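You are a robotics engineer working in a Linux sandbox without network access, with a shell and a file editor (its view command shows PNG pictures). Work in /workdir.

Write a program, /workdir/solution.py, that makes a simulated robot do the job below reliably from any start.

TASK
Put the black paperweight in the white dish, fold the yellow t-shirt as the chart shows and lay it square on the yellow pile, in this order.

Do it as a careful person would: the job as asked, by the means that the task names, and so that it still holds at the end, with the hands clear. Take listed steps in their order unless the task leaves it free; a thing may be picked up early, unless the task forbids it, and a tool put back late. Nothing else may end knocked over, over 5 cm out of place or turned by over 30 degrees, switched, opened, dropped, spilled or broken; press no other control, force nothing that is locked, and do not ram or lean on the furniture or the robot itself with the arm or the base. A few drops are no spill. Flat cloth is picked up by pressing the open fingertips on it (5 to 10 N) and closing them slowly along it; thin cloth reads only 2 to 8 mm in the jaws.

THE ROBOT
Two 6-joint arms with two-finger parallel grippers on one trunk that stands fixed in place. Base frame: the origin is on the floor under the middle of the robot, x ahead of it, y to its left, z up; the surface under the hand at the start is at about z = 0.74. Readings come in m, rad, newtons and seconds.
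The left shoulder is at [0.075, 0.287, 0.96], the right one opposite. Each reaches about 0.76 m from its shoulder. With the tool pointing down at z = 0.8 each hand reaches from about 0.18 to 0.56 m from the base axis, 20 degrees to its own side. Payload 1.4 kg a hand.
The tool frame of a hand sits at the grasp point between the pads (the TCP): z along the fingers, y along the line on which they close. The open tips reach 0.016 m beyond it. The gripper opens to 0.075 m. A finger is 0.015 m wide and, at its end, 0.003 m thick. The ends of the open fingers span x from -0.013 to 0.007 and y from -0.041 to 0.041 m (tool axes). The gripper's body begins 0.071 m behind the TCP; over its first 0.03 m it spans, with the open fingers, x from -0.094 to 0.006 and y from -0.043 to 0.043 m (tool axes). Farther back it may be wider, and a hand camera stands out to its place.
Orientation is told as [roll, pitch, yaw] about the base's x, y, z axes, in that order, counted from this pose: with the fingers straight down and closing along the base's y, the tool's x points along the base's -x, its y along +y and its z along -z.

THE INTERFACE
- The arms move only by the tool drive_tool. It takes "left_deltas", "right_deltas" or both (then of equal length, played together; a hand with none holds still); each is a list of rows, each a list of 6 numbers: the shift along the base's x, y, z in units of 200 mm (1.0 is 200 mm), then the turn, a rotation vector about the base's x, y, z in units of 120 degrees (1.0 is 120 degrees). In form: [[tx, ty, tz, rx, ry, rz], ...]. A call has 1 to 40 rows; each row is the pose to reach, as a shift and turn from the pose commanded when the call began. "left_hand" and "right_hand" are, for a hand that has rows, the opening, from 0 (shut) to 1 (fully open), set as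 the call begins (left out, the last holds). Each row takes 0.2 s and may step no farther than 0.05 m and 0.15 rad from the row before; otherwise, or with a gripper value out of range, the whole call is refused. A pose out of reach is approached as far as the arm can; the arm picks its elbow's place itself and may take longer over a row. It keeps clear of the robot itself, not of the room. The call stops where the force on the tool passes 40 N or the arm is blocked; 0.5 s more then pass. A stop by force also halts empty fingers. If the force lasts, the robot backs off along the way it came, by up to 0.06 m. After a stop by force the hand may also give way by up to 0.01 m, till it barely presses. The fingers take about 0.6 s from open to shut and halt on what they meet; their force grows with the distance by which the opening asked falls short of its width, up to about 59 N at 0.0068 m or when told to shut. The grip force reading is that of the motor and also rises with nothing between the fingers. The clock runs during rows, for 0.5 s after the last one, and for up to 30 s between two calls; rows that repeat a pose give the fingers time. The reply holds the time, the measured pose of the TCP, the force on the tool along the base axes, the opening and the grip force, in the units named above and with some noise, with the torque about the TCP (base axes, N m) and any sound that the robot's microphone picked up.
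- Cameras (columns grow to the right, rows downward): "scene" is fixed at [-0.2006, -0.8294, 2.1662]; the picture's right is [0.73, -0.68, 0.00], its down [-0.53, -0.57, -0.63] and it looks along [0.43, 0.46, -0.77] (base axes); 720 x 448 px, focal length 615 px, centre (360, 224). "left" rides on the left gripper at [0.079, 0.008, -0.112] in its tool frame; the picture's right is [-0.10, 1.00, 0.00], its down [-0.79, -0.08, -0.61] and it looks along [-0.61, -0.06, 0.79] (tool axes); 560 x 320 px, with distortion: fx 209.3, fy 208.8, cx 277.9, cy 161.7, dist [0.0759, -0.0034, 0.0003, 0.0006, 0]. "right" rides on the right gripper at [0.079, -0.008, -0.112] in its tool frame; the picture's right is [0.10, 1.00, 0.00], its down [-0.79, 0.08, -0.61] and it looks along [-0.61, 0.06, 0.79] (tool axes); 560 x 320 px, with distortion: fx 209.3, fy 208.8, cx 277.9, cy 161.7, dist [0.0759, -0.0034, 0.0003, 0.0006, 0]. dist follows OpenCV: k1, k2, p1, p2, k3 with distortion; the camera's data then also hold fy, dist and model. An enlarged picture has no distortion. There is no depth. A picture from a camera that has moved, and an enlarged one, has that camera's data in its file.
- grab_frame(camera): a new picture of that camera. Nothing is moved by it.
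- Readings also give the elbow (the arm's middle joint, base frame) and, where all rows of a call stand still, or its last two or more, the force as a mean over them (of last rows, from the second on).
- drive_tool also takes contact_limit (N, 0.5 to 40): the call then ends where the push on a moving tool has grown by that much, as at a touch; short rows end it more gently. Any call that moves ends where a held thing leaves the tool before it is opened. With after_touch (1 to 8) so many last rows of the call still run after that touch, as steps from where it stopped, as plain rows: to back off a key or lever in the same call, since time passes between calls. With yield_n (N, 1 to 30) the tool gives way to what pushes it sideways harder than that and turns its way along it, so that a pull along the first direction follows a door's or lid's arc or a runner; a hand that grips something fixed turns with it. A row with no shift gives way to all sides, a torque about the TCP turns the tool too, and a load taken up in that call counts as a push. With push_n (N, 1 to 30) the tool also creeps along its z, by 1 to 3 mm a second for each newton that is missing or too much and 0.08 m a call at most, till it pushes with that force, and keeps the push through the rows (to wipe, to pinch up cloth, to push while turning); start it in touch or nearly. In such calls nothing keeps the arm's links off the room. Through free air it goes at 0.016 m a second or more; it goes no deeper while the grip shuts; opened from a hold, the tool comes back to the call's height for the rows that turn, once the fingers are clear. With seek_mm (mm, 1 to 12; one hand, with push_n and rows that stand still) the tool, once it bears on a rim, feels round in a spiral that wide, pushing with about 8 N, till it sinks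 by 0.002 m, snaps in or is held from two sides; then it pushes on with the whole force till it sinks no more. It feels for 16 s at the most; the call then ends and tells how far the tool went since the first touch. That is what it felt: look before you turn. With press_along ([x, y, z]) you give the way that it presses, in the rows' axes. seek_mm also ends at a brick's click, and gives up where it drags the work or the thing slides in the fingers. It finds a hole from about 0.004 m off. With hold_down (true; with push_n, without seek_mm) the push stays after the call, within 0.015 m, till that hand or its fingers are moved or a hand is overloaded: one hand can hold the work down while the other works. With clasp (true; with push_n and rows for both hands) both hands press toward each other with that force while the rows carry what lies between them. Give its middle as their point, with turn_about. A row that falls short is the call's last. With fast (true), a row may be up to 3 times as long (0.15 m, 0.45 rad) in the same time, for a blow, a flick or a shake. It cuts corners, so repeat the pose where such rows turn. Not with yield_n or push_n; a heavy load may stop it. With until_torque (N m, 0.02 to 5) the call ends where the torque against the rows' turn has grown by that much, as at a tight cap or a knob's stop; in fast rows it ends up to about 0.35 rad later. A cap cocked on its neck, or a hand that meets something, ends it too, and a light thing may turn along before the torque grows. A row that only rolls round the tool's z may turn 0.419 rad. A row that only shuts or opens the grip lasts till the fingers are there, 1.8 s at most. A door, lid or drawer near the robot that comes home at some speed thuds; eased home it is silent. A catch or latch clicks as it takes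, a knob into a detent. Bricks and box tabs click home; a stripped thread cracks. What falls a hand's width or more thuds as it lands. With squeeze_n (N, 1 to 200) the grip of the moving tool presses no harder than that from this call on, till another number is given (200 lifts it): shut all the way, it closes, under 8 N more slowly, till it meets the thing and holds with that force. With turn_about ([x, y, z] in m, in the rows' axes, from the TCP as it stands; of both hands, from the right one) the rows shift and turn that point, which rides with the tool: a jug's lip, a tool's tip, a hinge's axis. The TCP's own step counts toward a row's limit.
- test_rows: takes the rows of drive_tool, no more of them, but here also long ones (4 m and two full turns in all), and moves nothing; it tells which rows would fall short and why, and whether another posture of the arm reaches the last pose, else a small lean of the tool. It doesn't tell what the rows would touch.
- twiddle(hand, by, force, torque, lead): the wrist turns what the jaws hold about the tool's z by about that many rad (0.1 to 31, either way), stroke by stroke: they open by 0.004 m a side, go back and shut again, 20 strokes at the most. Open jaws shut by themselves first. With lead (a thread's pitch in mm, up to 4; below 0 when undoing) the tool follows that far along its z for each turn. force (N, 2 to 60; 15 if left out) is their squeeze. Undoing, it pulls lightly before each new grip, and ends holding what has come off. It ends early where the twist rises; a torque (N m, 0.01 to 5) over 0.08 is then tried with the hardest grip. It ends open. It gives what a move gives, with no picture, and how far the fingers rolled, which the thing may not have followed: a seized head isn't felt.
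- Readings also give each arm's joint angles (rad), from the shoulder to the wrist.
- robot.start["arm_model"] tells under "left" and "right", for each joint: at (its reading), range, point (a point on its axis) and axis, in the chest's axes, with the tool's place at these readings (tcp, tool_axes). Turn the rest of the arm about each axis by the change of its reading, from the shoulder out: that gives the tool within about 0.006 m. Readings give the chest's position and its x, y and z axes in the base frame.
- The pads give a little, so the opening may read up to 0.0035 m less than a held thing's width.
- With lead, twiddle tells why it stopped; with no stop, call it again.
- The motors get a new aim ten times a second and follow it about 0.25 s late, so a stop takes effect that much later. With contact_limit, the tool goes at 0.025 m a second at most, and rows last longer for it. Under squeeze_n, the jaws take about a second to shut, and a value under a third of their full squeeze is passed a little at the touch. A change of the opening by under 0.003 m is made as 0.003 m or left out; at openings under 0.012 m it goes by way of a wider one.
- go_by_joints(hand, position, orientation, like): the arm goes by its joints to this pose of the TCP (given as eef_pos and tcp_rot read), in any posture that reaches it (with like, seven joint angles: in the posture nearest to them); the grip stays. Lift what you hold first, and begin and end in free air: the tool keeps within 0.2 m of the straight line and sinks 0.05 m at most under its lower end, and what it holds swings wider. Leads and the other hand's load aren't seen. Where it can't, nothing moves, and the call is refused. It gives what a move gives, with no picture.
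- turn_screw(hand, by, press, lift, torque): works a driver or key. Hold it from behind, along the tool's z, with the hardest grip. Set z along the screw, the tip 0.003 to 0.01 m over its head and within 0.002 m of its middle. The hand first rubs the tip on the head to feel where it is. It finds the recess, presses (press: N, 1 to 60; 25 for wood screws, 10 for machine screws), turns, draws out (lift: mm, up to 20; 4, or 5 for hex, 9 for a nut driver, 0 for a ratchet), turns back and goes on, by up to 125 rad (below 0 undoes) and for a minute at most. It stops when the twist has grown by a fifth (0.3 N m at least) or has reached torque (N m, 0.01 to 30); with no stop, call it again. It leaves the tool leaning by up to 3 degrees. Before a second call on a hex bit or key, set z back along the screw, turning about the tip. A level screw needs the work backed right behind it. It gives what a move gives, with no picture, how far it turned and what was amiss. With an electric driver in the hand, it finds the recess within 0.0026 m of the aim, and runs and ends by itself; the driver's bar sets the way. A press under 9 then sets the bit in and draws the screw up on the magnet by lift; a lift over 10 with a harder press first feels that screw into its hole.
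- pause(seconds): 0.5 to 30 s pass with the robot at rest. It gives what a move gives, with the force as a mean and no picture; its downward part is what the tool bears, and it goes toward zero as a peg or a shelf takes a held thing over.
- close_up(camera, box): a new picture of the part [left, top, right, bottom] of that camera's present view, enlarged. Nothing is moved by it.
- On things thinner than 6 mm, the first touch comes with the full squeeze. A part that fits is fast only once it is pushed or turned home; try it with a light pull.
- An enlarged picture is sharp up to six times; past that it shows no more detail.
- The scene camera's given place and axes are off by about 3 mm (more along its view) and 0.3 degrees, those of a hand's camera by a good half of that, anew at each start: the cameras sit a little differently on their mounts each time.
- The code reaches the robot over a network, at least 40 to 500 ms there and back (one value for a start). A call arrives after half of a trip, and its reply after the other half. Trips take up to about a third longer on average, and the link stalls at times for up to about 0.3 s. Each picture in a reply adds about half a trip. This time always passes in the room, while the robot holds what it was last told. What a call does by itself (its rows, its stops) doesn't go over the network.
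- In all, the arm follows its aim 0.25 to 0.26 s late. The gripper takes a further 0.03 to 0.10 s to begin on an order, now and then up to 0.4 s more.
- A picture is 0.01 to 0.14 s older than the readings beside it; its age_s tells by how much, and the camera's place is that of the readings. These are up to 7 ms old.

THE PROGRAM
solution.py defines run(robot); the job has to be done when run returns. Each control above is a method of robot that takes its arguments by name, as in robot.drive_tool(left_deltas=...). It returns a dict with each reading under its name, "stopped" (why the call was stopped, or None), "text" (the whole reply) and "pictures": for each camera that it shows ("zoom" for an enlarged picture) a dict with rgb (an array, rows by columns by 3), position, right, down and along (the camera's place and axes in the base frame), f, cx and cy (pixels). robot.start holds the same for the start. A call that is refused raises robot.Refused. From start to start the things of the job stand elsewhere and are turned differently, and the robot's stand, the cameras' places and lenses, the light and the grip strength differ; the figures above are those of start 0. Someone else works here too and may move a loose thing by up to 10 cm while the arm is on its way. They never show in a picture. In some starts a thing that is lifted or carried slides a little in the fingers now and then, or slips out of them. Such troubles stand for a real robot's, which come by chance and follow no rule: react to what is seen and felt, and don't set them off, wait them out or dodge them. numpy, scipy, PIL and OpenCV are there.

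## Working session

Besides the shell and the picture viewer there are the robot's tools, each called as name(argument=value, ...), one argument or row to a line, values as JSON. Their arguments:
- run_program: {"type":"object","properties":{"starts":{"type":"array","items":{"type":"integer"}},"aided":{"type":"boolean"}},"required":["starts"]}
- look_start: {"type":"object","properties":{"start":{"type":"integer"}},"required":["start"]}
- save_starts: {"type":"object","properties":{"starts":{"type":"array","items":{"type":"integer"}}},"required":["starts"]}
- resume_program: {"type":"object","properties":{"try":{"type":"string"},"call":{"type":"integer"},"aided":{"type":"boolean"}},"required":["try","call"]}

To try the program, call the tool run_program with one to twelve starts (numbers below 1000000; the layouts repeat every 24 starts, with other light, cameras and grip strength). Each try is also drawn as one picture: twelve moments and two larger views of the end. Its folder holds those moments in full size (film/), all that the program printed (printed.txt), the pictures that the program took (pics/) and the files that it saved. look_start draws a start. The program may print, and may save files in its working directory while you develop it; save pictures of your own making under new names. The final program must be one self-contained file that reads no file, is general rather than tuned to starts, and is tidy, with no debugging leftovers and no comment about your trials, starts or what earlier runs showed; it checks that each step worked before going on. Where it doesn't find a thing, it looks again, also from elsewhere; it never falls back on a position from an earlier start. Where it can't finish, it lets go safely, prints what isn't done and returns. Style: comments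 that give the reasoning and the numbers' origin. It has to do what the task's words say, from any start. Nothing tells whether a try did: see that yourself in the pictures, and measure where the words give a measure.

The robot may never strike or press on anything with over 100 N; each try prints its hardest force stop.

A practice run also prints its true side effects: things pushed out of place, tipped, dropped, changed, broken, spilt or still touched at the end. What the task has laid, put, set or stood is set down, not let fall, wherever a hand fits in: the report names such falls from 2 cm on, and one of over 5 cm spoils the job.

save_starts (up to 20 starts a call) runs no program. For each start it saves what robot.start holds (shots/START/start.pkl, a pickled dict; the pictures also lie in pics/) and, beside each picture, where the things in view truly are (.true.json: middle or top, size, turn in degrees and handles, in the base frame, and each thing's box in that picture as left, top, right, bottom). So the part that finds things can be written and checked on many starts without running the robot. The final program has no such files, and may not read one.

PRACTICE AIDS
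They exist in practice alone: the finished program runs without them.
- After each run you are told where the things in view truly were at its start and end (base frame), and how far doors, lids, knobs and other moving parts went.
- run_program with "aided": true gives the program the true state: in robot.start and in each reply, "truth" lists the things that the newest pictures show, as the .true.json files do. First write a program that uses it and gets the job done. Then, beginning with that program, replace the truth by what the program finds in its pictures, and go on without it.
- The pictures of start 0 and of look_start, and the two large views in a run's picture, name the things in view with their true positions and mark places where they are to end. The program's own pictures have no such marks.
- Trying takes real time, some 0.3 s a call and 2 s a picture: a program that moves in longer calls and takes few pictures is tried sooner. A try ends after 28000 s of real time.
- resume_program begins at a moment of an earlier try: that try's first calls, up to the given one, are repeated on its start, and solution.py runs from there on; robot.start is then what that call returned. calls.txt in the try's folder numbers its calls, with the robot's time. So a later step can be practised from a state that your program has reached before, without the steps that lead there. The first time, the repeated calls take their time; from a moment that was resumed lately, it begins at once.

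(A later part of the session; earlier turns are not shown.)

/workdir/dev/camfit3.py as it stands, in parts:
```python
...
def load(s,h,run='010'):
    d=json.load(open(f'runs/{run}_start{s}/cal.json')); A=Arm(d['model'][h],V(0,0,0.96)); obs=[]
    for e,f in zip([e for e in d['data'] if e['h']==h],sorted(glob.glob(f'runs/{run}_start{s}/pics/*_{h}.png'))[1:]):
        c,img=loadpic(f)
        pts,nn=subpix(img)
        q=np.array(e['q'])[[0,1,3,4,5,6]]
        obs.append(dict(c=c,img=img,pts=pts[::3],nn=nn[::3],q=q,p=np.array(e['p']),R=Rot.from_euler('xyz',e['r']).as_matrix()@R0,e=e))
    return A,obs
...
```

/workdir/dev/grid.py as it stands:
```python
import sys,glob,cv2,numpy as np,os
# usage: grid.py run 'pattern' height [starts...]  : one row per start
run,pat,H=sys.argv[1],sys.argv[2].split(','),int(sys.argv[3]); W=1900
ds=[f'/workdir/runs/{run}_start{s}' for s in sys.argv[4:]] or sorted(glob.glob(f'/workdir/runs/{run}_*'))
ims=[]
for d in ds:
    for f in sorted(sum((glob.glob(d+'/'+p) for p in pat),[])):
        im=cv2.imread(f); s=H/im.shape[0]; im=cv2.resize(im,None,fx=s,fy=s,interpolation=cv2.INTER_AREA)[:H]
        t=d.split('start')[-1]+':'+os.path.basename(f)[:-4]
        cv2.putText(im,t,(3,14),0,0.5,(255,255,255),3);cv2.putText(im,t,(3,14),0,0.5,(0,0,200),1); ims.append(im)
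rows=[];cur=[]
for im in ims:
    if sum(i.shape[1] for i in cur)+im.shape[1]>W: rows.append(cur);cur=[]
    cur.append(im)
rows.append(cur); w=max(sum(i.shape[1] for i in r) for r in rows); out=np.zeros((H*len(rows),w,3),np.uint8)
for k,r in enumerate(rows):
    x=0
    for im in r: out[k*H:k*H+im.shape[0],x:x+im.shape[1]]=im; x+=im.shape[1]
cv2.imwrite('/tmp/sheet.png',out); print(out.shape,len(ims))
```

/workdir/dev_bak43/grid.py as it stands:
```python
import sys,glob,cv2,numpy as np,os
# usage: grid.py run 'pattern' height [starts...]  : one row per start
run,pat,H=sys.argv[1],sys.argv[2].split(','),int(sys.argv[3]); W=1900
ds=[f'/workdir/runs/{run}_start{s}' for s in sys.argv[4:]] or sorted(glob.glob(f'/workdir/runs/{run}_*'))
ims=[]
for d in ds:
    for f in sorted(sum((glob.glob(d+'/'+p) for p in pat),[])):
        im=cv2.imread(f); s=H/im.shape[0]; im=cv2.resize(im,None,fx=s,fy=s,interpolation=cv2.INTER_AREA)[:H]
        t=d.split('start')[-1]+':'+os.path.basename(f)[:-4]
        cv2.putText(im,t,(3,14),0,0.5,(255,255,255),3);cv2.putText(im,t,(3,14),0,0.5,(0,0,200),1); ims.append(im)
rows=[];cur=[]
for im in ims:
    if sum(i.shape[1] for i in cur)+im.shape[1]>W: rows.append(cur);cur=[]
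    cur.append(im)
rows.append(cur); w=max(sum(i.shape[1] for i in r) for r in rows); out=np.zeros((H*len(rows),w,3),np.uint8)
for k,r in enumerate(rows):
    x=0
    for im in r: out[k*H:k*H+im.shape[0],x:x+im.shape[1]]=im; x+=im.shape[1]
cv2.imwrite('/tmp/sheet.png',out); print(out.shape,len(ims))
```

View /tmp/sheet.png

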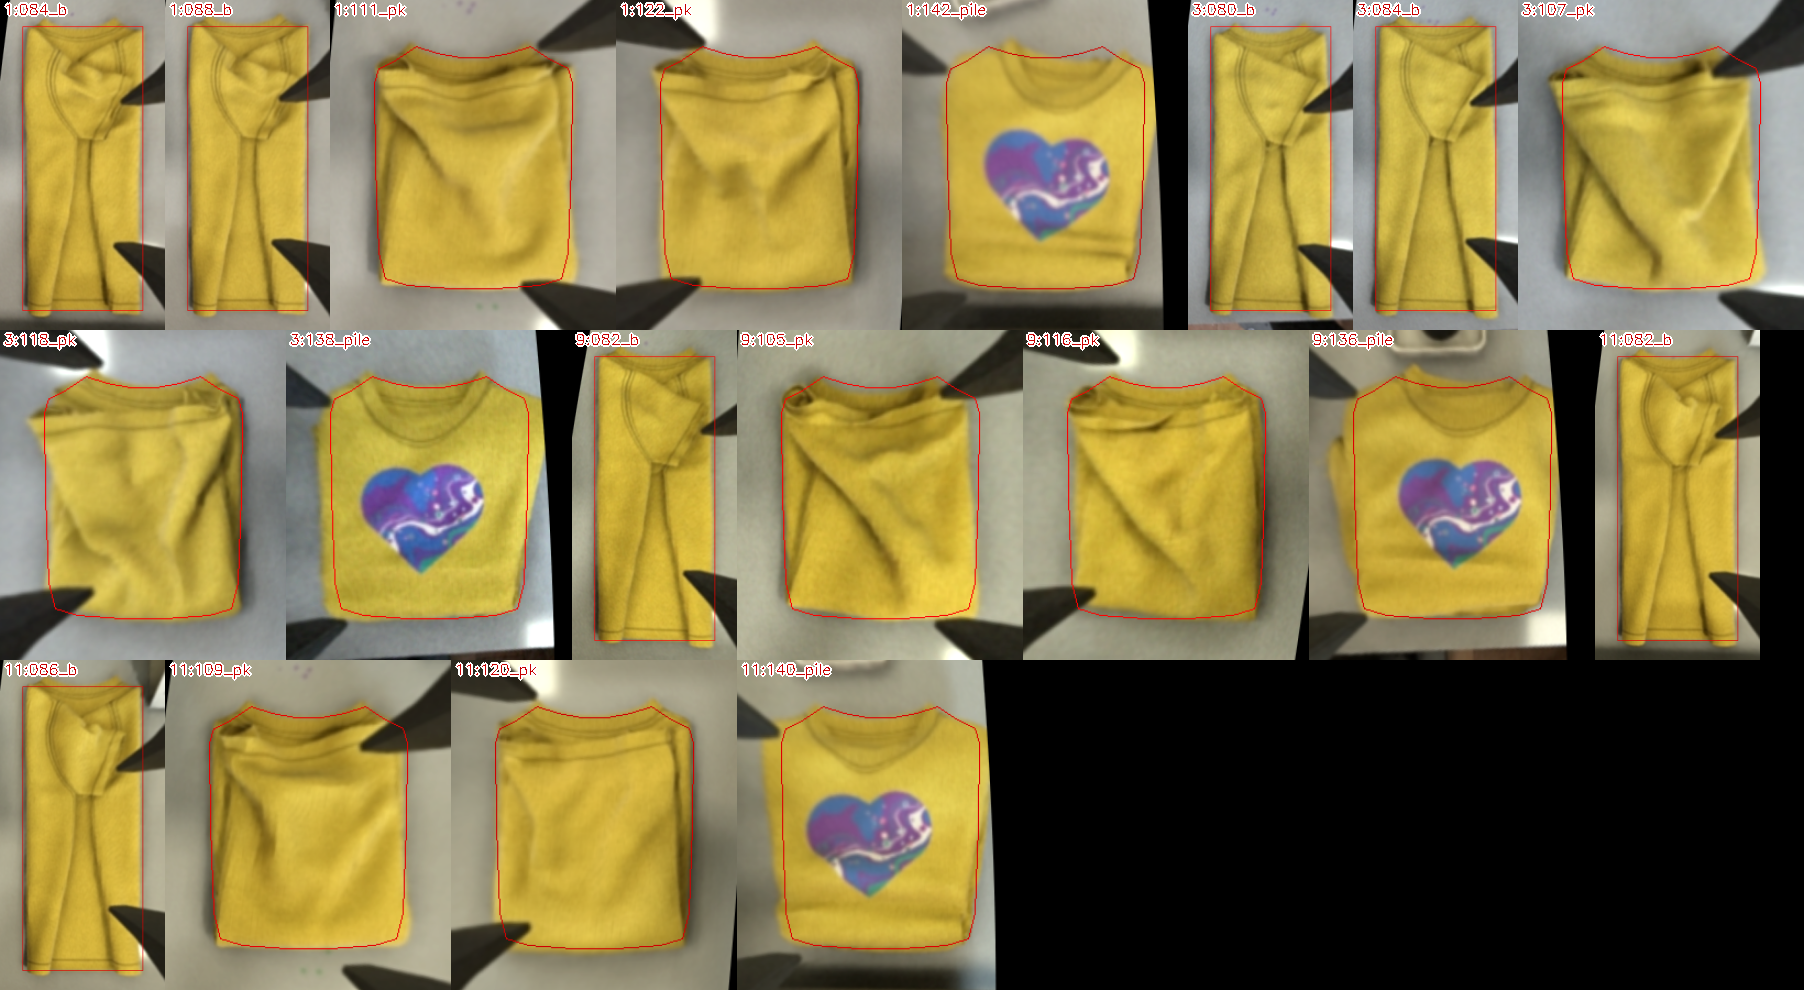

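```bash
cd /workdir; ls -lt --time-style=+%d_%H:%M dev/side*.py dev/steps.py dev/e[0-9]*.py | awk '{print $6,$7}' | tr '\n' ' '; echo; ls -d --time-style=+%H:%M -l runs/* | awk '{print $6,$7}' | sed 's/runs\///; s/_start/:/' | tr '\n' ' '; echo; cat dev/side2.py dev/side5.py
```

```text
24_22:09 dev/e29.py 24_21:06 dev/e28.py 24_20:06 dev/e27.py 24_19:42 dev/e26.py 24_19:08 dev/e25.py 24_18:52 dev/e24.py 24_18:39 dev/e23.py 24_18:06 dev/e22.py 24_17:53 dev/e21.py 24_17:41 dev/e20.py 24_17:31 dev/e19.py 24_17:31 dev/side5.py 24_17:20 dev/e18.py 24_17:06 dev/e17.py 24_17:06 dev/side4.py 24_16:46 dev/side3.py 24_16:46 dev/e16.py 24_16:17 dev/e15.py 24_16:17 dev/side2.py 24_16:05 dev/e14.py 24_15:50 dev/e13.py 24_15:43 dev/e11.py 24_15:35 dev/e12.py 24_15:05 dev/steps.py 24_15:05 dev/e10.py 24_14:32 dev/e9.py 24_14:22 dev/e8.py 24_14:11 dev/e7.py 24_13:56 dev/e6.py 24_13:46 dev/e5.py 24_13:37 dev/e4.py 24_13:31 dev/e3.py 24_13:28 dev/e2.py 24_13:24 dev/e1.py 
13:16 002:0 13:23 004:5 13:26 005:5 13:30 006:5 13:33 007:5 13:42 008:24 13:40 008:5 13:49 009:1 13:49 009:24 13:49 009:27 13:49 009:4 13:49 009:5 13:49 009:6 13:58 010:2 13:59 010:24 13:59 010:27 13:59 010:3 13:59 010:4 13:58 010:5 14:18 011:1 14:18 011:11 14:19 011:24 14:18 011:25 14:18 011:27 14:19 011:3 14:18 011:30 14:19 011:6 14:25 012:1 14:26 012:11 14:26 012:3 14:26 012:6 14:37 013:1 14:39 013:11 14:38 013:3 14:38 013:6 14:50 014:1 14:51 014:2 14:51 014:24 14:50 014:27 14:51 014:5 14:51 014:7 15:02 015:1 15:03 015:2 15:02 015:24 15:02 015:27 15:02 015:5 15:02 015:7 15:14 016:1 15:16 016:2 15:16 016:24 15:14 016:27 15:12 016:29 15:13 016:5 15:16 016:7 15:32 017:24 15:42 018:24 15:41 018:5 15:42 018:7 15:50 019:24 15:57 020:24 16:05 021:24 16:14 022:24 16:26 023:1 16:27 023:11 16:25 023:2 16:27 023:25 16:26 023:26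 16:27 023:27 16:26 023:3 16:26 023:30 16:25 023:35 16:27 023:6 16:41 024:10 16:39 024:24 16:40 024:27 16:40 024:3 16:40 024:30 16:40 024:4 16:40 024:6 16:39 024:9 16:56 025:25 16:53 025:26 16:56 025:27 16:56 025:3 16:56 025:30 16:56 025:35 16:56 025:6 16:56 025:9 17:10 026:0 17:12 026:1 17:15 026:24 17:14 026:27 17:13 026:29 17:18 026:3 17:14 026:30 17:14 026:33 17:13 026:34 17:16 026:5 17:17 026:6 17:15 026:9 17:29 027:1 17:30 027:2 17:30 027:24 17:29 027:27 17:30 027:29 17:30 027:3 17:29 027:30 17:28 027:33 17:30 027:4 17:30 027:5 17:30 027:6 17:28 027:9 17:37 028:1 17:36 028:2 17:37 028:24 17:37 028:27 17:37 028:29 17:37 028:3 17:37 028:30 17:37 028:33 17:37 028:4 17:37 028:5 17:37 028:6 17:37 028:9 17:43 029:1 17:43 029:5 17:46 030:1 17:51 031:0 17:51 031:1 17:51 031:2 17:51 031:3 17:51 031:30 17:51 031:31 17:51 031:32 17:51 031:33 17:51 031:34 17:51 031:35 17:51 031:4 17:51 031:5 17:56 032:0 17:55 032:1 17:55 032:2 17:55 032:3 17:56 032:30 17:55 032:31 17:55 032:32 17:55 032:33 17:56 032:4 17:56 032:5 18:10 033:5 18:11 033:7 18:30 034:7 18:37 035:7 18:50 036:7 19:05 037:7 19:15 038:2 19:25 038:3 19:24 038:4 19:14 038:5 19:35 039:7 19:40 040:7 19:57 041:4 20:17 042:0 20:07 042:1 20:26 042:10 20:27 042:2 20:27 042:3 20:17 042:5 20:18 042:7 20:16 042:9 20:54 043:0 20:51 043:1 20:50 043:3 20:53 043:5 20:58 043:6 20:54 043:7 20:55 043:8 20:53 043:9 21:31 044:1 21:32 044:10 21:34 044:11 21:29 044:2 21:32 044:24 21:32 044:3 21:32 044:4 21:30 044:9 22:02 045:9 22:07 046:9 22:15 047:9 
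def strip_view(b,S,name,u=0.2):
    p=S(u,0.02,0.2); p[0]=min(p[0],0.46)
    b.move({LEFT:b.stretched(LEFT,p,tool_axes(-90,-12))},opening=0.075,rest=1,speed=0.3); w=b.look(LEFT)
    b.top(name,[w],S,marks=[[(0,0.09),(0.43,0.09),(0.43,-0.09),(0,-0.09)]],u=(-0.03,0.47),v=(-0.14,0.14)); return w
def sleeve(b,S,sg,fold=0.092):
    P=b.P; h=LEFT; op=P['op']; m=vec(1,sg)
    tip,low=vec(0.341,0.262),vec(0.249,0.205); t=unit(low-tip); n=vec(-t[1],t[0]); n*=-np.sign(n[1])
    turn=sg*np.degrees(np.arctan2(n[0],-n[1]))
    for along in np.arange(P['along'],0.09,0.01):
        grip=tip+along*t+P['inside']*n; g=level_grip(b,h,S(*grip*m,0.001),S.yaw+turn)
        if g: break
    p=S(*(grip+[-0.04,0])*m,0.13); d=p-b.arm[h].base; r=np.linalg.norm(d[:2]); p[:2]-=d[:2]/r*max(0,r-0.52)
    b.move({h:b.reachable(h,p,b.arm[h].bearing(p))},opening=0.075,rest=1,speed=0.3)
    A,n1=refit(FLAT_SHIRT,S,[b.look(h)],lambda u,v:(sg*v>0.172)|((sg*v>0)&(u>0.35)))
    b.say('sleeve',sg,round(along,3),'refit',round(n1,2),(A(*grip*m)-S(*grip*m))[:2],round(A.yaw-S.yaw,1))
    g=air(b,h,A(*grip*m,0.001),A.yaw+turn)
    b.move({h:back(g,0.05)},opening=op)
    pinch(b,{h:g},op,{h:(A(*n*m)-A.origin)*op/2})
    G=grip+n*op/2; first=S.local(A(*G*m))*m; r=G[1]-fold; last=vec(G[0],G[1]-2*r+P['slack']); land=0.012+0.004*(sg>0)
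    def pose(s,off,lift=0,on=0):
        w=first+s*(last-first)+on*n*[-1,1]+np.array(off)*[1,-1]*min(1,s/P['ramp'])
        z=0.001+lift+np.interp(s,[0,0.1,0.3,0.5,0.7,0.9,1],np.array([0,0.3,0.6,0.68,0.52,0.2,0])*r*P['arc']+np.array([0,0.4,0.8,1,1,1,1])*land)
        return air(b,h,S(*w*m,z),S.yaw+turn*(1-2*s))
    ss=(0,0.1,0.3,0.5,0.7,0.9,1); end=P['end']
    if P['over']:
        b.move({h:[pose(s,P['over']) for s in ss[:-1]]+[pose(1,P['over'],0.015)]},speed=P['speed'],tag='over')
        b.move({h:[pose(0.85,end,0.015),pose(0.9,end),pose(1,end)]},speed=0.12)
    else: b.move({h:[pose(s,end) for s in ss]},speed=P['speed'],tag='over')
    b.move({h:pose(1,end,on=P['on'])},opening=0.025,speed=0.06)
    b.move({h:pose(1,end,0.05,on=P['on'])})
def whole_view(b,S,v=0.03):
    p=S(0.21,v,0.2); p[0]=min(p[0],0.46)
    b.move({LEFT:b.stretched(LEFT,p,tool_axes(-90,-12))},opening=0.075,rest=1,speed=0.3); return b.look(LEFT)
def tstate(b,S,tag):
    t=b.tr['yellow t-shirt']; b.say('   T',tag,(S.local(np.array(t['own_corners']+[t['neck']]))*1e3).round().astype(int).tolist(),t['top_z'])
def profile(w,S,us=(0.02,0.06,0.1,0.15,0.2,0.25,0.3,0.35,0.4)):
    p,n,_=w.outline(TABLE+0.003,TABLE+0.006); L=S.local(p); N=S.local(S.origin+n); out=[]
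    for sg in (1,-1):
        r=[]
        for u in us:
            k=(abs(L[:,0]-u)<0.01)&(sg*N[:,1]>0.7)&(sg*L[:,1]>0.03)&(sg*L[:,1]<0.16); r.append(np.median(L[k,1])*1e3 if k.any() else np.nan)
        out.append(r)
    return np.array(out)
def draw(b,name,w,S,sg=0): b.top(name,[w],S,marks=[[(0,0.091),(0.43,0.091),(0.43,-0.091),(0,-0.091)]],u=(-0.03,0.47),v=(-0.14+0.1*sg,0.14+0.1*sg))
def body_part(sg):
    return (lambda u,v:v>-0.06) if sg<0 else (lambda u,v:(abs(v)<0.075)&(u>0.4))
def fold_side(b,S,sg,P):
    S0=S
    c=take_seam(b,LEFT,S,sg,dict(P,fold=P['cfold']))
    b.move({LEFT:[c(t) for t in SS]},speed=0.12,tag='over'); release(b,LEFT,c,P)
    w=whole_view(b,S,0.03+0.04*(sg>0)); tstate(b,S0,'corner'); draw(b,'a',w,S,0.5*sg)
    C,n=refit(FLAT_SHIRT,S,[w],lambda u,v:(sg*v<0.075)&(v>-0.075)&(u>0.38)); neck=C(0.434,0)
    b.say('collar',(S.local(neck)-[0.434,0])*1e3,round(C.yaw-S.yaw,1),round(n,2))
    B=Frame(*(S.origin+S.v*S.local(neck)[1]*P['follow'])[:2],S.yaw)
    p=S(*vec(0.22,0.21*sg),0.14); d=p-b.arm[LEFT].base; r=np.linalg.norm(d[:2]); p[:2]-=d[:2]/r*max(0,r-0.5)
    b.move({LEFT:[b.reachable(LEFT,p,b.arm[LEFT].bearing(p))]},opening=0.075,rest=1,speed=0.3)
    A,n1=find_part(S,b.look(LEFT),lambda u,v:(sg*v>0.19),sg,range(-10,40,7)); b.say('sleeve',round(n1,2),(S.local(A(0.31,sg*0.23))-[0.31,sg*0.23])*1e3,round(A.yaw-S.yaw,1))
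    s=take_sleeve(b,B,A,sg,P)
    b.move({LEFT:[s(t) for t in SS]},speed=0.12,tag='over'); release(b,LEFT,s,P)
    if sg<0:
        w=whole_view(b,S); S,n=refit(FLAT_SHIRT,S,[w,whole_view(b,S,0.17)],lambda u,v:v>-0.04); b.say('S',S0.local(S.origin)*1e3,round(S.yaw-S0.yaw,1),round(n,2))
    else:
        w=whole_view(b,S,0.04); C,n=refit(FLAT_SHIRT,S,[w],lambda u,v:(abs(v)<0.07)&(u>0.4)); neck=C(0.434,0)
        pr=profile(w,S); mid=pr.mean(0); k=~np.isnan(mid); a=np.polyfit(np.array((0.02,0.06,0.1,0.15,0.2,0.25,0.3,0.35,0.4))[k],mid[k]/1e3,1)
        F=Frame(0,0,S.yaw+np.degrees(a[0])); S=Frame(*(neck-0.434*F.u)[:2],F.yaw)
    tstate(b,S0,'sleeve'); draw(b,'b',w,S); pr=profile(w,S); b.say('PROFILE',sg,pr[1].round(),*((pr[0].round(),(pr[0]-pr[1]).round()) if sg>0 else ()))
    return S
def measure(b,S,sg,S0):
    if sg<0:
        w=whole_view(b,S); S,n=refit(FLAT_SHIRT,S,[w,whole_view(b,S,0.17)],lambda u,v:v>-0.04); b.say('S',S0.local(S.origin)*1e3,round(S.yaw-S0.yaw,1),round(n,2))
    else:
        w=whole_view(b,S,0.04); C,n=refit(FLAT_SHIRT,S,[w],lambda u,v:(abs(v)<0.07)&(u>0.4)); neck=C(0.434,0)
        pr=profile(w,S); mid=pr.mean(0); k=~np.isnan(mid); a=np.polyfit(np.array((0.02,0.06,0.1,0.15,0.2,0.25,0.3,0.35,0.4))[k],mid[k]/1e3,1) if k.sum()>2 else [0]
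        F=Frame(0,0,S.yaw+np.degrees(a[0])); S=Frame(*(neck-0.434*F.u)[:2],F.yaw)
    tstate(b,S0,'sleeve'); draw(b,'b',w,S); pr=profile(w,S); b.say('PROFILE',sg,pr[int(sg<0)].round(),*(((pr[0]-pr[1]).round(),) if sg>0 else ()))
    return S
def sleeve_only(b,S,sg,P):
    p=S(*vec(0.22,0.21*sg),0.14); d=p-b.arm[LEFT].base; r=np.linalg.norm(d[:2]); p[:2]-=d[:2]/r*max(0,r-0.5)
    b.move({LEFT:[b.reachable(LEFT,p,b.arm[LEFT].bearing(p))]},opening=0.075,rest=1,speed=0.3)
    w=b.look(LEFT); A,n1=refit(FLAT_SHIRT,S,[w],lambda u,v:(sg*v>0.172)|((sg*v>0)&(u>0.35)))
    d=S.local(A(0.31,sg*0.23))-[0.31,sg*0.23]; b.say('sleeve',round(n1,2),(d*1e3).round(),round(A.yaw-S.yaw,1))
    if np.linalg.norm(d)>0.015: S=b.true_shirt(); b.say('moved')
    s=take_sleeve(b,S,A,sg,P)
    b.move({LEFT:[s(t) for t in SS]},speed=P['speed'],tag='over'); release(b,LEFT,s,P)
    return measure(b,S,sg,S)
```

```bash
cd /workdir; cat dev/side3.py | cut -c1-260 | head -66; cat dev/e17.py | cut -c1-400; cat dev/side4.py | head -24 | cut -c1-260; python3 dev/grid.py 026 '*_a.png,*_b.png' 300 0 1 24 3 5 6
```

```text
def find_part(S,view,near,sg,angles,reach=0.14):
    points,normals,_=view.outline(*SHIRT_HEIGHTS); w=near(*FLAT_SHIRT.points.T); mp,mn=FLAT_SHIRT.points[w],FLAT_SHIRT.normals[w]; c=mp.mean(0); home=S(*c)[:2]; cands=[]
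    for a in angles:
        F=Frame(0,0,S.yaw+sg*a); ax=np.array([F.u[:2],F.v[:2]]); seen,known=np.nonzero(normals[:,:2]@(mn[::2]@ax).T>0.97)
        pl=points[seen,:2]-(mp[::2][known]-c)@ax-home; e=np.arange(-reach,reach,0.006)
        votes,xs,ys=np.histogram2d(*pl.T,bins=(e,e)); votes=cv2.GaussianBlur(votes,(0,0),1); i,j=np.unravel_index(votes.argmax(),votes.shape)
        T=Frame(*(home+[xs[i]+0.003,ys[j]+0.003]-c@ax),F.yaw); cands.append(refit(FLAT_SHIRT,T,[view],near,gates=(0.012,0.006,0.004)))
    return max(cands,key=lambda c:c[1])
def strip_view(b,S,name,sg=0,u=0.2):
    p=S(u,0.0+0.1*sg,0.2); p[0]=min(p[0],0.46)
    b.move({LEFT:b.stretched(LEFT,p,tool_axes(-90,-20))},opening=0.075,rest=1,speed=0.3); w=b.look(LEFT)
    b.top(name,[w],S,marks=[[(0,0.09),(0.43,0.09),(0.43,-0.09),(0,-0.09)]],u=(-0.03,0.47),v=(-0.14+0.1*sg,0.14+0.1*sg)); return w
def corner(b,S,sg,P):
    h=LEFT; op=P['op']; m=vec(1,sg); a=P['diag']; n=vec(np.sin(np.radians(a)),-np.cos(np.radians(a))); turn=sg*a
    for u in np.arange(P['u'],0.3,0.005):
        grip=vec(u,0.167-P['inside']) if not a else vec(0,0.167)+n*(P['inside']+0.004)
        g=level_grip(b,h,S(*grip*m,0.001),S.yaw+turn)
        if g and g.tip[0]>0.19: break
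    b.move({h:[up(b.goal[h],0.02),air(b,h,g.tip-0.09*g.axes[:,2]*[0.8 if g.axes[0,2]>0 else 0,0.8,1],S.yaw+turn)]},opening=0.075,rest=1,speed=0.25)
    A,n1=refit(FLAT_SHIRT,S,[b.look(h)],lambda u,v:(sg*v>0.03)&(u<0.2))
    b.say('corner',sg,grip,'refit',round(n1,2),(A(*grip*m)-S(*grip*m))[:2],round(A.yaw-S.yaw,1))
    g=air(b,h,A(*grip*m,0.001),A.yaw+turn)
    pinch(b,{h:g},op,{h:(A(*n*m)-A.origin)*op/2})
    G=grip+n*op/2; r=G[1]-P['hemfold']; R=0.262-G[0]; W=2*r-P['slack']; land=0.010
    def pose(s,fwd=None,lift=0,on=0):
        f=(R-np.sqrt(R*R-(s*W)**2)+P['bump']*np.sin(s*np.pi/2) if P['circle'] else P['bump']*np.sin(s*np.pi)+s*P['F']) if fwd is None else fwd
        z=0.001+lift+np.interp(s,[0,0.1,0.3,0.5,0.7,0.9,1],np.array([0,0.3,0.6,0.68,0.52,0.2,0])*r*P['arc']+np.array([0,0.4,0.8,1,1,1,1])*land)
        w=G+[f,-s*W]+on*n*[-1,1]
        return air(b,h,A(*w*m,z),A.yaw+turn*(1-2*s)-sg*(0 if a else P['twist']*s*(fwd is None)))
    F=P['F']
    b.move({h:[pose(s) for s in (0.1,0.3,0.5,0.7,0.9)]+[pose(1,F)]},speed=0.12,tag='over')
    b.move({h:pose(1,F,on=P['on'])},opening=0.025,speed=0.06)
    b.move({h:pose(1,F,0.05,on=P['on'])})
def sleeve(b,S,sg,P,view,fold=0.092):
    h=LEFT; op=P['op']; m=vec(1,sg)
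    tip,low=vec(0.341,0.262),vec(0.249,0.205); t=unit(low-tip); n=vec(-t[1],t[0]); n*=-np.sign(n[1])
    turn=sg*np.degrees(np.arctan2(n[0],-n[1]))
    p=S(*vec(0.25,0.22)*m,0.14); d=p-b.arm[h].base; r=np.linalg.norm(d[:2]); p[:2]-=d[:2]/r*max(0,r-0.5)
    b.move({h:[up(b.goal[h],0.03),b.reachable(h,p,b.arm[h].bearing(p))]},opening=0.075,rest=1,speed=0.3)
    A,n1=find_part(S,b.look(h),lambda u,v:(sg*v>0.19),sg,range(-10,60,7))
    for along in np.arange(P['along'],0.09,0.01):
        grip=tip+along*t+P['inside']*n; g=level_grip(b,h,A(*grip*m,0.001),A.yaw+turn)
        if g: break
    b.say('sleeve',sg,round(along,3),'refit',round(n1,2),(A(*grip*m)-S(*grip*m))[:2],round(A.yaw-S.yaw,1))
    b.move({h:[back(g,0.1),back(g,0.04)]},opening=op)
    pinch(b,{h:g},op,{h:(A(*n*m)-A.origin)*op/2})
    G=grip+n*op/2; first=S.local(A(*G*m))*m; r=G[1]-fold; last=vec(G[0]+P['end'],G[1]-2*r+P['slack']); land=0.012+0.004*(sg>0)
    def pose(s,lift=0,on=0):
        w=first+s*(last-first)+on*n*[-1,1]-[P['sbump']*np.sin(np.pi*s),0]
        z=0.001+lift+np.interp(s,[0,0.1,0.3,0.5,0.7,0.9,1],np.array([0,0.3,0.6,0.68,0.52,0.2,0])*r*P['sarc']+np.array([0,0.4,0.8,1,1,1,1])*land)
        return air(b,h,S(*w*m,z),(A.yaw+turn)*(1-s)+s*(S.yaw-turn))
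    b.move({h:[pose(s) for s in (0.1,0.3,0.5,0.7,0.9,1)]},speed=0.12,tag='over')
    b.move({h:pose(1,on=P['on'])},opening=0.025,speed=0.06)
    b.move({h:pose(1,0.05,on=P['on'])})
def corner_last(b,S,sg,P):
    h=LEFT; op=P['op']; m=vec(1,sg); n=vec(0,-1)
    p=S(0.07,sg*0.14,0.12); p[0]=max(p[0],0.28); b.move({h:[up(b.goal[h],0.03),air(b,h,p,S.yaw)]},opening=0.075,rest=1,speed=0.3)
    A,n1=find_part(S,b.look(h),lambda u,v:(sg*v>0.11)&(u<0.06),-sg,range(-10,50,7)); grip=vec(0.02,0.167-P['inside'])
    b.say('corner',sg,'refit',round(n1,2),(A(*grip*m)-S(*grip*m))[:2],round(A.yaw-S.yaw,1))
    g=air(b,h,A(*grip*m,0.001),A.yaw); b.move({h:up(g,0.05)},opening=op)
    pinch(b,{h:g},op,{h:(A(*n*m)-A.origin)*op/2})
    first=S.local(A(*(grip+n*op/2)*m))*m
    pose=lambda u,v,z,k=1: air(b,h,S(u,sg*v,z),A.yaw+k*(S.yaw-A.yaw))
    b.move({h:[pose(first[0]-0.02,first[1],0.025,0.3),pose(0.03,0.125,0.05,0.7),pose(0.02,0.09,0.058),pose(0.015,0.06,0.035),pose(0.01,0.047,0.012)]},speed=0.12)
    b.move({h:pose(0.01,0.005,0.011)},opening=0.025,speed=0.06); b.move({h:pose(0.01,0.005,0.06)})

def run(robot):
    b=Dbg(robot); b.pics=False
    P=dict(op=0.03,along=0.035,inside=0.016,slack=0.005,arc=0.9,sarc=0.9,on=0.035,end=0.0,u=0.025,xmin=0.19,fold=0.09,bump=0.0,F=0,hold=1,lean=30,mode=held)
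    two=dict(mode=both,xmin=0.235)
    P.update({24:two,3:dict(two,end=0.01),6:dict(two,lean=15),9:dict(two,along=0.05),1:dict(two,u=0.06),5:dict(two,along=0.02),
      27:dict(bump=0.015),30:dict(end=0.015,bump=0.015),33:dict(end=0.01,F=0.01,along=0.05,bump=0.015),0:dict(end=0.025,F=0.015,bump=0.015),29:dict(hold=0,end=0.015,F=-0.01),34:dict(hold=0,end=0.02,along=0.06)}.get(b.start,{}))
    S=survey(b); S=b.true_shirt()
    P['mode'](b,S,-1,P); strip_view(b,S,'b'); state(b)
CUFF_T=unit(vec(0.249,0.205)-vec(0.341,0.262)); CUFF_N=vec(-CUFF_T[1],CUFF_T[0]); CUFF_N*=-np.sign(CUFF_N[1]); CUFF_A=np.degrees(np.arctan2(CUFF_N[0],-CUFF_N[1]))
SS=(0.1,0.3,0.5,0.7,0.9,1)
def arc_z(s,r,land): return 0.001+np.interp(s,[0,0.1,0.3,0.5,0.7,0.9,1],np.array([0,0.3,0.6,0.68,0.52,0.2,0])*r+np.array([0,0.4,0.8,1,1,1,1])*land)
def strip_view(b,S,name,sg=0,u=0.2):
    p=S(u,0.0+0.1*sg,0.2); p[0]=min(p[0],0.46)
    b.move({LEFT:b.stretched(LEFT,p,tool_axes(-90,-12))},opening=0.075,rest=1,speed=0.3); w=b.look(LEFT)
    b.top(name,[w],S,marks=[[(0,0.09),(0.43,0.09),(0.43,-0.09),(0,-0.09)]],u=(-0.03,0.47),v=(-0.14+0.1*sg,0.14+0.1*sg)); return w
def leant(p,toward,tilt): return Pose(p.tip,lean(toward,tilt)@p.axes)
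def seam_grip(b,h,S,sg,P):
    for u in np.arange(P['u'],0.3,0.005):
        g=level_grip(b,h,S(u,sg*(0.167-P['inside']),0.001),S.yaw)
        if g and g.tip[0]>P['xmin']: return u,g
def take_sleeve(b,S,A,sg,P):
    m=vec(1,sg); h=LEFT; op=P['op']
    for along in np.arange(P['along'],0.09,0.01):
        grip=vec(0.341,0.262)+along*CUFF_T+P['inside']*CUFF_N; g=level_grip(b,h,A(*grip*m,0.001),A.yaw+sg*CUFF_A)
        if g: break
    b.move({h:[up(b.goal[h],0.01),back(up(g,0.03),0.07),back(g,0.04)]},opening=op,tag='hover')
    pinch(b,{h:g},op,{h:(A(*CUFF_N*m)-A.origin)*op/2})
    G=grip+CUFF_N*op/2; first=S.local(A(*G*m))*m; r=G[1]-P['fold']; last=vec(G[0]+P['end'],G[1]-2*r+P['slack']); land=0.012+0.004*(sg>0)
    def pose(s,lift=0,on=0):
        w=first+s*(last-first)+on*CUFF_N*[-1,1]
        return air(b,h,S(*w*m,lift+arc_z(s,r*P['sarc'],land)),(A.yaw+sg*CUFF_A)*(1-s)+s*(S.yaw-sg*CUFF_A))
    return pose
(300, 1176, 3) 7
```

View /tmp/sheet.png

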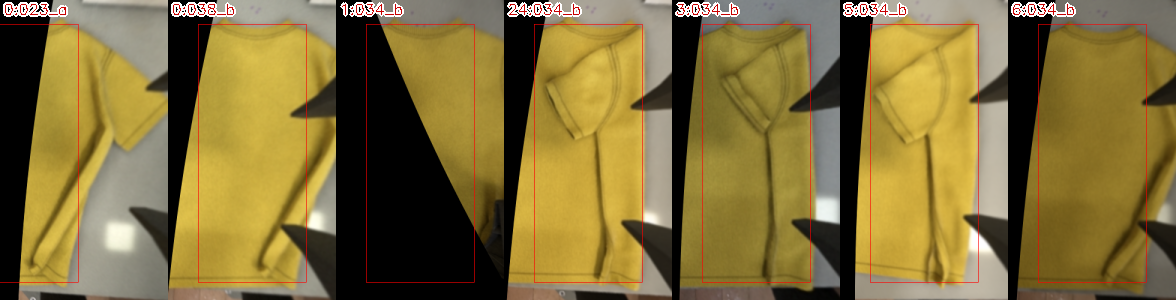

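```bash
cd /workdir; sed -n 25,59p dev/side4.py | cut -c1-300; cat dev/e18.py | cut -c1-420; python3 dev/grid.py 027 '*_b.png' 330
```

```text
def release(b,h,pose,P):
    b.move({h:pose(1,on=P['on'])},opening=0.025,speed=0.06)
    b.move({h:pose(1,0.05,on=P['on'])})
def take_seam(b,h,S,sg,P):
    op=P['op']; u,g=seam_grip(b,h,S,sg,P); b.say('seam u',u,'tilt',np.degrees(np.arccos(-g.axes[2,2])).round())
    b.move({h:[up(b.goal[h],0.01),air(b,h,g.tip+[0.02,0,0.08],S.yaw)]},opening=op,speed=0.25)
    pinch(b,{h:g},op,{h:-sg*S.v*op/2})
    v=0.167-P['inside']-op/2; r=v-P['fold']; W=2*r-P['slack']
    def pose(s,lift=0,on=0):
        return air(b,h,S(u+P['bump']*np.sin(np.pi*s)+s*P['F'],sg*(v-s*W-on),lift+arc_z(s,r*P['arc'],0.010)),S.yaw)
    return pose
def both(b,S,sg,P):
    b.move({LEFT:b.reachable(LEFT,vec(0.42,0.3,0.9),0)},speed=0.3)
    c=take_seam(b,RIGHT,S,sg,P); L=lambda p:leant(p,90,P['lean'])
    b.move({RIGHT:L(c(0.03,0.004))},tag='lean')
    s=take_sleeve(b,S,S,sg,P)
    b.move({LEFT:[s(t) for t in SS],RIGHT:[L(c(t)) for t in SS]},speed=0.12,tag='over')
    release(b,LEFT,s,P); b.move({LEFT:b.reachable(LEFT,vec(0.42,0.3,0.9),0)},speed=0.3)
    b.move({RIGHT:c(1)},tag='upright'); release(b,RIGHT,c,P)
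    b.move({RIGHT:b.reachable(RIGHT,vec(0.33,-0.25,0.92),0)},speed=0.3)
def held(b,S,sg,P):
    b.move({RIGHT:b.reachable(RIGHT,vec(0.33,-0.3,0.92),20)},speed=0.3)
    c=take_seam(b,LEFT,S,sg,P)
    b.move({LEFT:[c(t) for t in SS]},speed=0.12,tag='over'); release(b,LEFT,c,P)
    strip_view(b,S,'a',sg)
    p=S(*vec(0.25,0.22*sg),0.14); d=p-b.arm[LEFT].base; r=np.linalg.norm(d[:2]); p[:2]-=d[:2]/r*max(0,r-0.5)
    b.move({LEFT:[b.reachable(LEFT,p,b.arm[LEFT].bearing(p))]},opening=0.075,rest=1,speed=0.3)
    A,n1=find_part(S,b.look(LEFT),lambda u,v:(sg*v>0.19),sg,range(-10,60,7)); b.say('sleeve',n1,(A(0.31,sg*0.23)-S(0.31,sg*0.23))[:2],A.yaw-S.yaw)
    if P['hold']:
        p=S(max(0.03,0.232-S.origin[0]),sg*0.05,0.004); g=b.stretched(RIGHT,p,tool_axes(90,35)); g=touching(g.tip,g.axes)
        b.move({RIGHT:[up(g,0.08),up(g,0.02)]},opening=0.02,speed=0.25)
        b.move({RIGHT:[g,Pose(g.tip,g.axes,6)]},speed=0.06,tag='hold')
    s=take_sleeve(b,S,A,sg,P)
    b.move({LEFT:[s(t) for t in SS]},speed=0.12,tag='over'); release(b,LEFT,s,P)
    if P['hold']: b.move({RIGHT:[up(g,0.05),b.reachable(RIGHT,vec(0.33,-0.25,0.92),20)]},speed=0.25)

def run(robot):
    b=Dbg(robot); b.pics=False
    P=dict(op=0.03,along=0.035,inside=0.016,slack=0.005,arc=0.9,sarc=0.9,on=0.035,end=0.015,u=0.025,xmin=0.19,fold=0.091,cfold=0.096,bump=0.0,F=0,follow=1)
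    P.update({24:dict(F=0.01),3:dict(F=0.01,end=0.025),6:dict(F=-0.01),9:dict(end=0.005),1:{},5:dict(bump=0.02),
      27:dict(along=0.02),30:dict(F=0.01,cfold=0.102),33:dict(sarc=0.7),4:{},29:dict(F=-0.01,end=0.0),2:{}}.get(b.start,{}))
    S=survey(b); S=b.true_shirt(); b.move({RIGHT:b.reachable(RIGHT,vec(0.3,-0.42,0.95),-20)},speed=0.3)
    for sg in (-1,1): S=fold_side(b,S,sg,P)
(990, 1850, 3) 24
```

View /tmp/sheet.png

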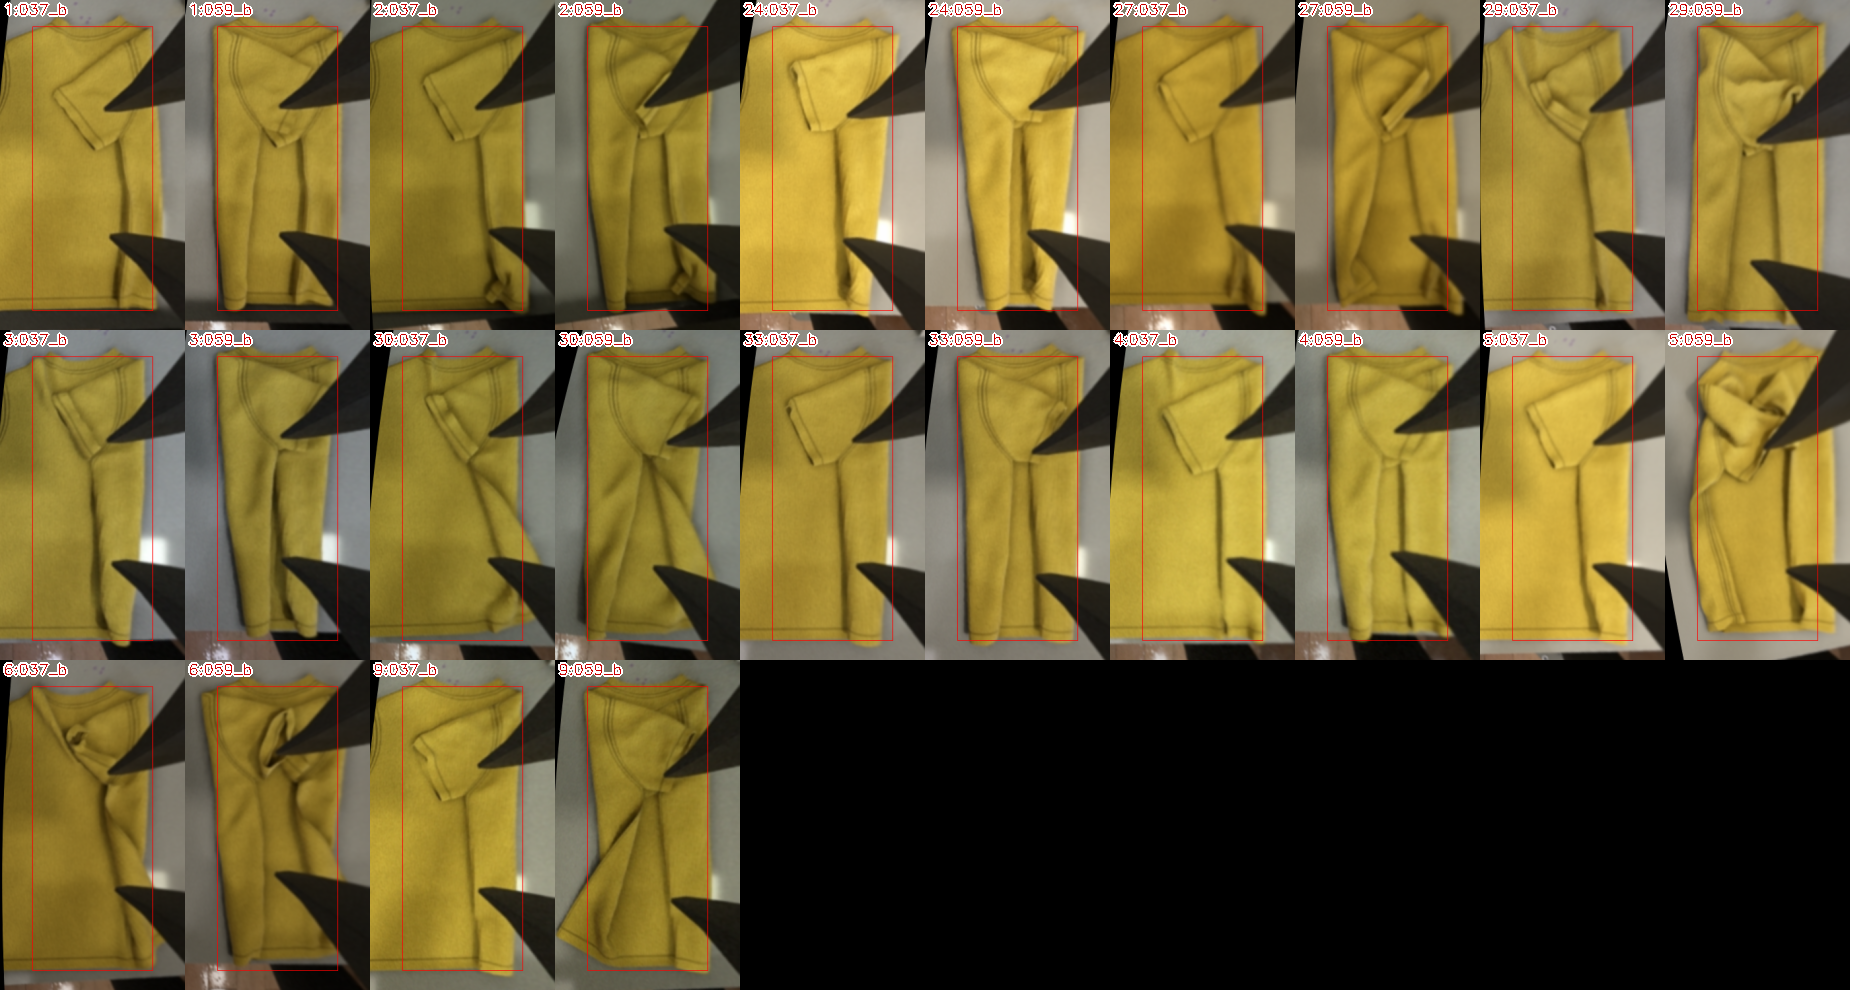

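```bash
cd /workdir; ls runs/045_start9 runs/046_start9 runs/047_start9 | tr '\n' ' '; ls runs/046_start9/pics runs/046_start9/film | tr '\n' ' '; cat runs/046_start9/pics/*scene.json | head -c 600; cat dev/sh.py
```

```text
runs/045_start9: 013_z.png 016_z.png 019_z.png 022_z.png cal.json calls.txt film film.png log.txt pics printed.txt solution.py  runs/046_start9: 022_pile.png 022_right.pkl 023_laid.png cal.json calls.txt film film.png log.txt pics printed.txt solution.py  runs/047_start9: 022_pile.png 022_right.pkl 023_laid.png cal.json calls.txt film film.png log.txt pics printed.txt solution.py runs/046_start9/film: 00_201s.png 01_206s.png 02_206s.png 03_213s.png 04_216s.png 05_220s.png 06_220s.png 07_223s.png 08_226s.png 09_228s.png 10_228s.png 11_233s.png  runs/046_start9/pics: 145_left.json 145_left.png 149_scene.json 149_scene.png 155_scene.json 155_scene.png 157_scene.json 157_scene.png 159_scene.json 159_scene.png 161_scene.json 161_scene.png 163_scene.json 163_scene.png 166_scene.json 166_scene.png 169_right.json 169_right.png 170_zoom.json 170_zoom.png {"position": [0.2871, 0.5816, 1.4173], "right": [-0.975, -0.2224, 0.0], "down": [-0.1381, 0.6052, -0.784], "along": [0.1744, -0.7643, -0.6208], "f": 592.8, "cx": 360.0, "cy": 224.0, "age_s": 0.096}{"position": [0.2871, 0.5816, 1.4173], "right": [-0.975, -0.2224, 0.0], "down": [-0.1381, 0.6052, -0.784], "along": [0.1744, -0.7643, -0.6208], "f": 592.8, "cx": 360.0, "cy": 224.0, "age_s": 0.087}{"position": [0.2871, 0.5816, 1.4173], "right": [-0.975, -0.2224, 0.0], "down": [-0.1381, 0.6052, -0.784], "along": [0.1744, -0.7643, -0.6208], "f": 592.8, "cx": 360.0, "cy": 224.0, "age_s": 0.079}{"positioimport cv2,glob,numpy as np,sys
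# usage: sh.py rundir height pat1,pat2 [slice]
d='/workdir/runs/'+sys.argv[1]; H=int(sys.argv[2]); fs=sum((sorted(glob.glob(d+'/'+p)) for p in sys.argv[3].split(',')),[])
if len(sys.argv)>4: fs=eval('fs['+sys.argv[4]+']')
rows=[[]]
for f in fs:
    im=cv2.imread(f); im=cv2.resize(im,(im.shape[1]*H//im.shape[0],H),interpolation=cv2.INTER_AREA if H<im.shape[0] else cv2.INTER_CUBIC)
    cv2.putText(im,f.split('/')[-1][:-4],(3,14),0,0.5,(0,0,220),1)
    if sum(i.shape[1] for i in rows[-1])+im.shape[1]>1700: rows.append([])
    rows[-1].append(im)
rows=[np.hstack(r) for r in rows]; w=max(r.shape[1] for r in rows)
cv2.imwrite('/tmp/sheet.png',np.vstack([np.pad(r,((0,0),(0,w-r.shape[1]),(0,0))) for r in rows]))
```

```bash
cd /workdir; python3 - <<'E'
import cv2,json,numpy as np
d='runs/046_start9/pics/'; out=[]
for n,p in (('155',(0.42,0.05,0.77)),('157',(0.40,0.05,0.89)),('159',(0.47,-0.32,0.89)),('161',(0.43,-0.32,0.84)),('163',(0.36,-0.32,0.8))):
    im=cv2.imread(d+n+'_scene.png'); c=json.load(open(d+n+'_scene.json')); q=np.array(p)-c['position']; z=q@c['along']
    u=360+c['f']*(q@c['right'])/z; v=224+c['f']*(q@c['down'])/z; w=c['f']*0.16/z
    out.append(cv2.resize(cv2.getRectSubPix(im,(int(2*w),int(2*w)),(u,v)),(360,360),interpolation=cv2.INTER_CUBIC))
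a=np.hstack(out); z=[cv2.resize(cv2.imread(f'runs/045_start9/{n}_z.png'),(450,346)) for n in ('013','016','019','022')]
cv2.imwrite('/tmp/sheet.png',np.vstack([a,np.hstack(z)]))
E
```

```text
(no output)
```

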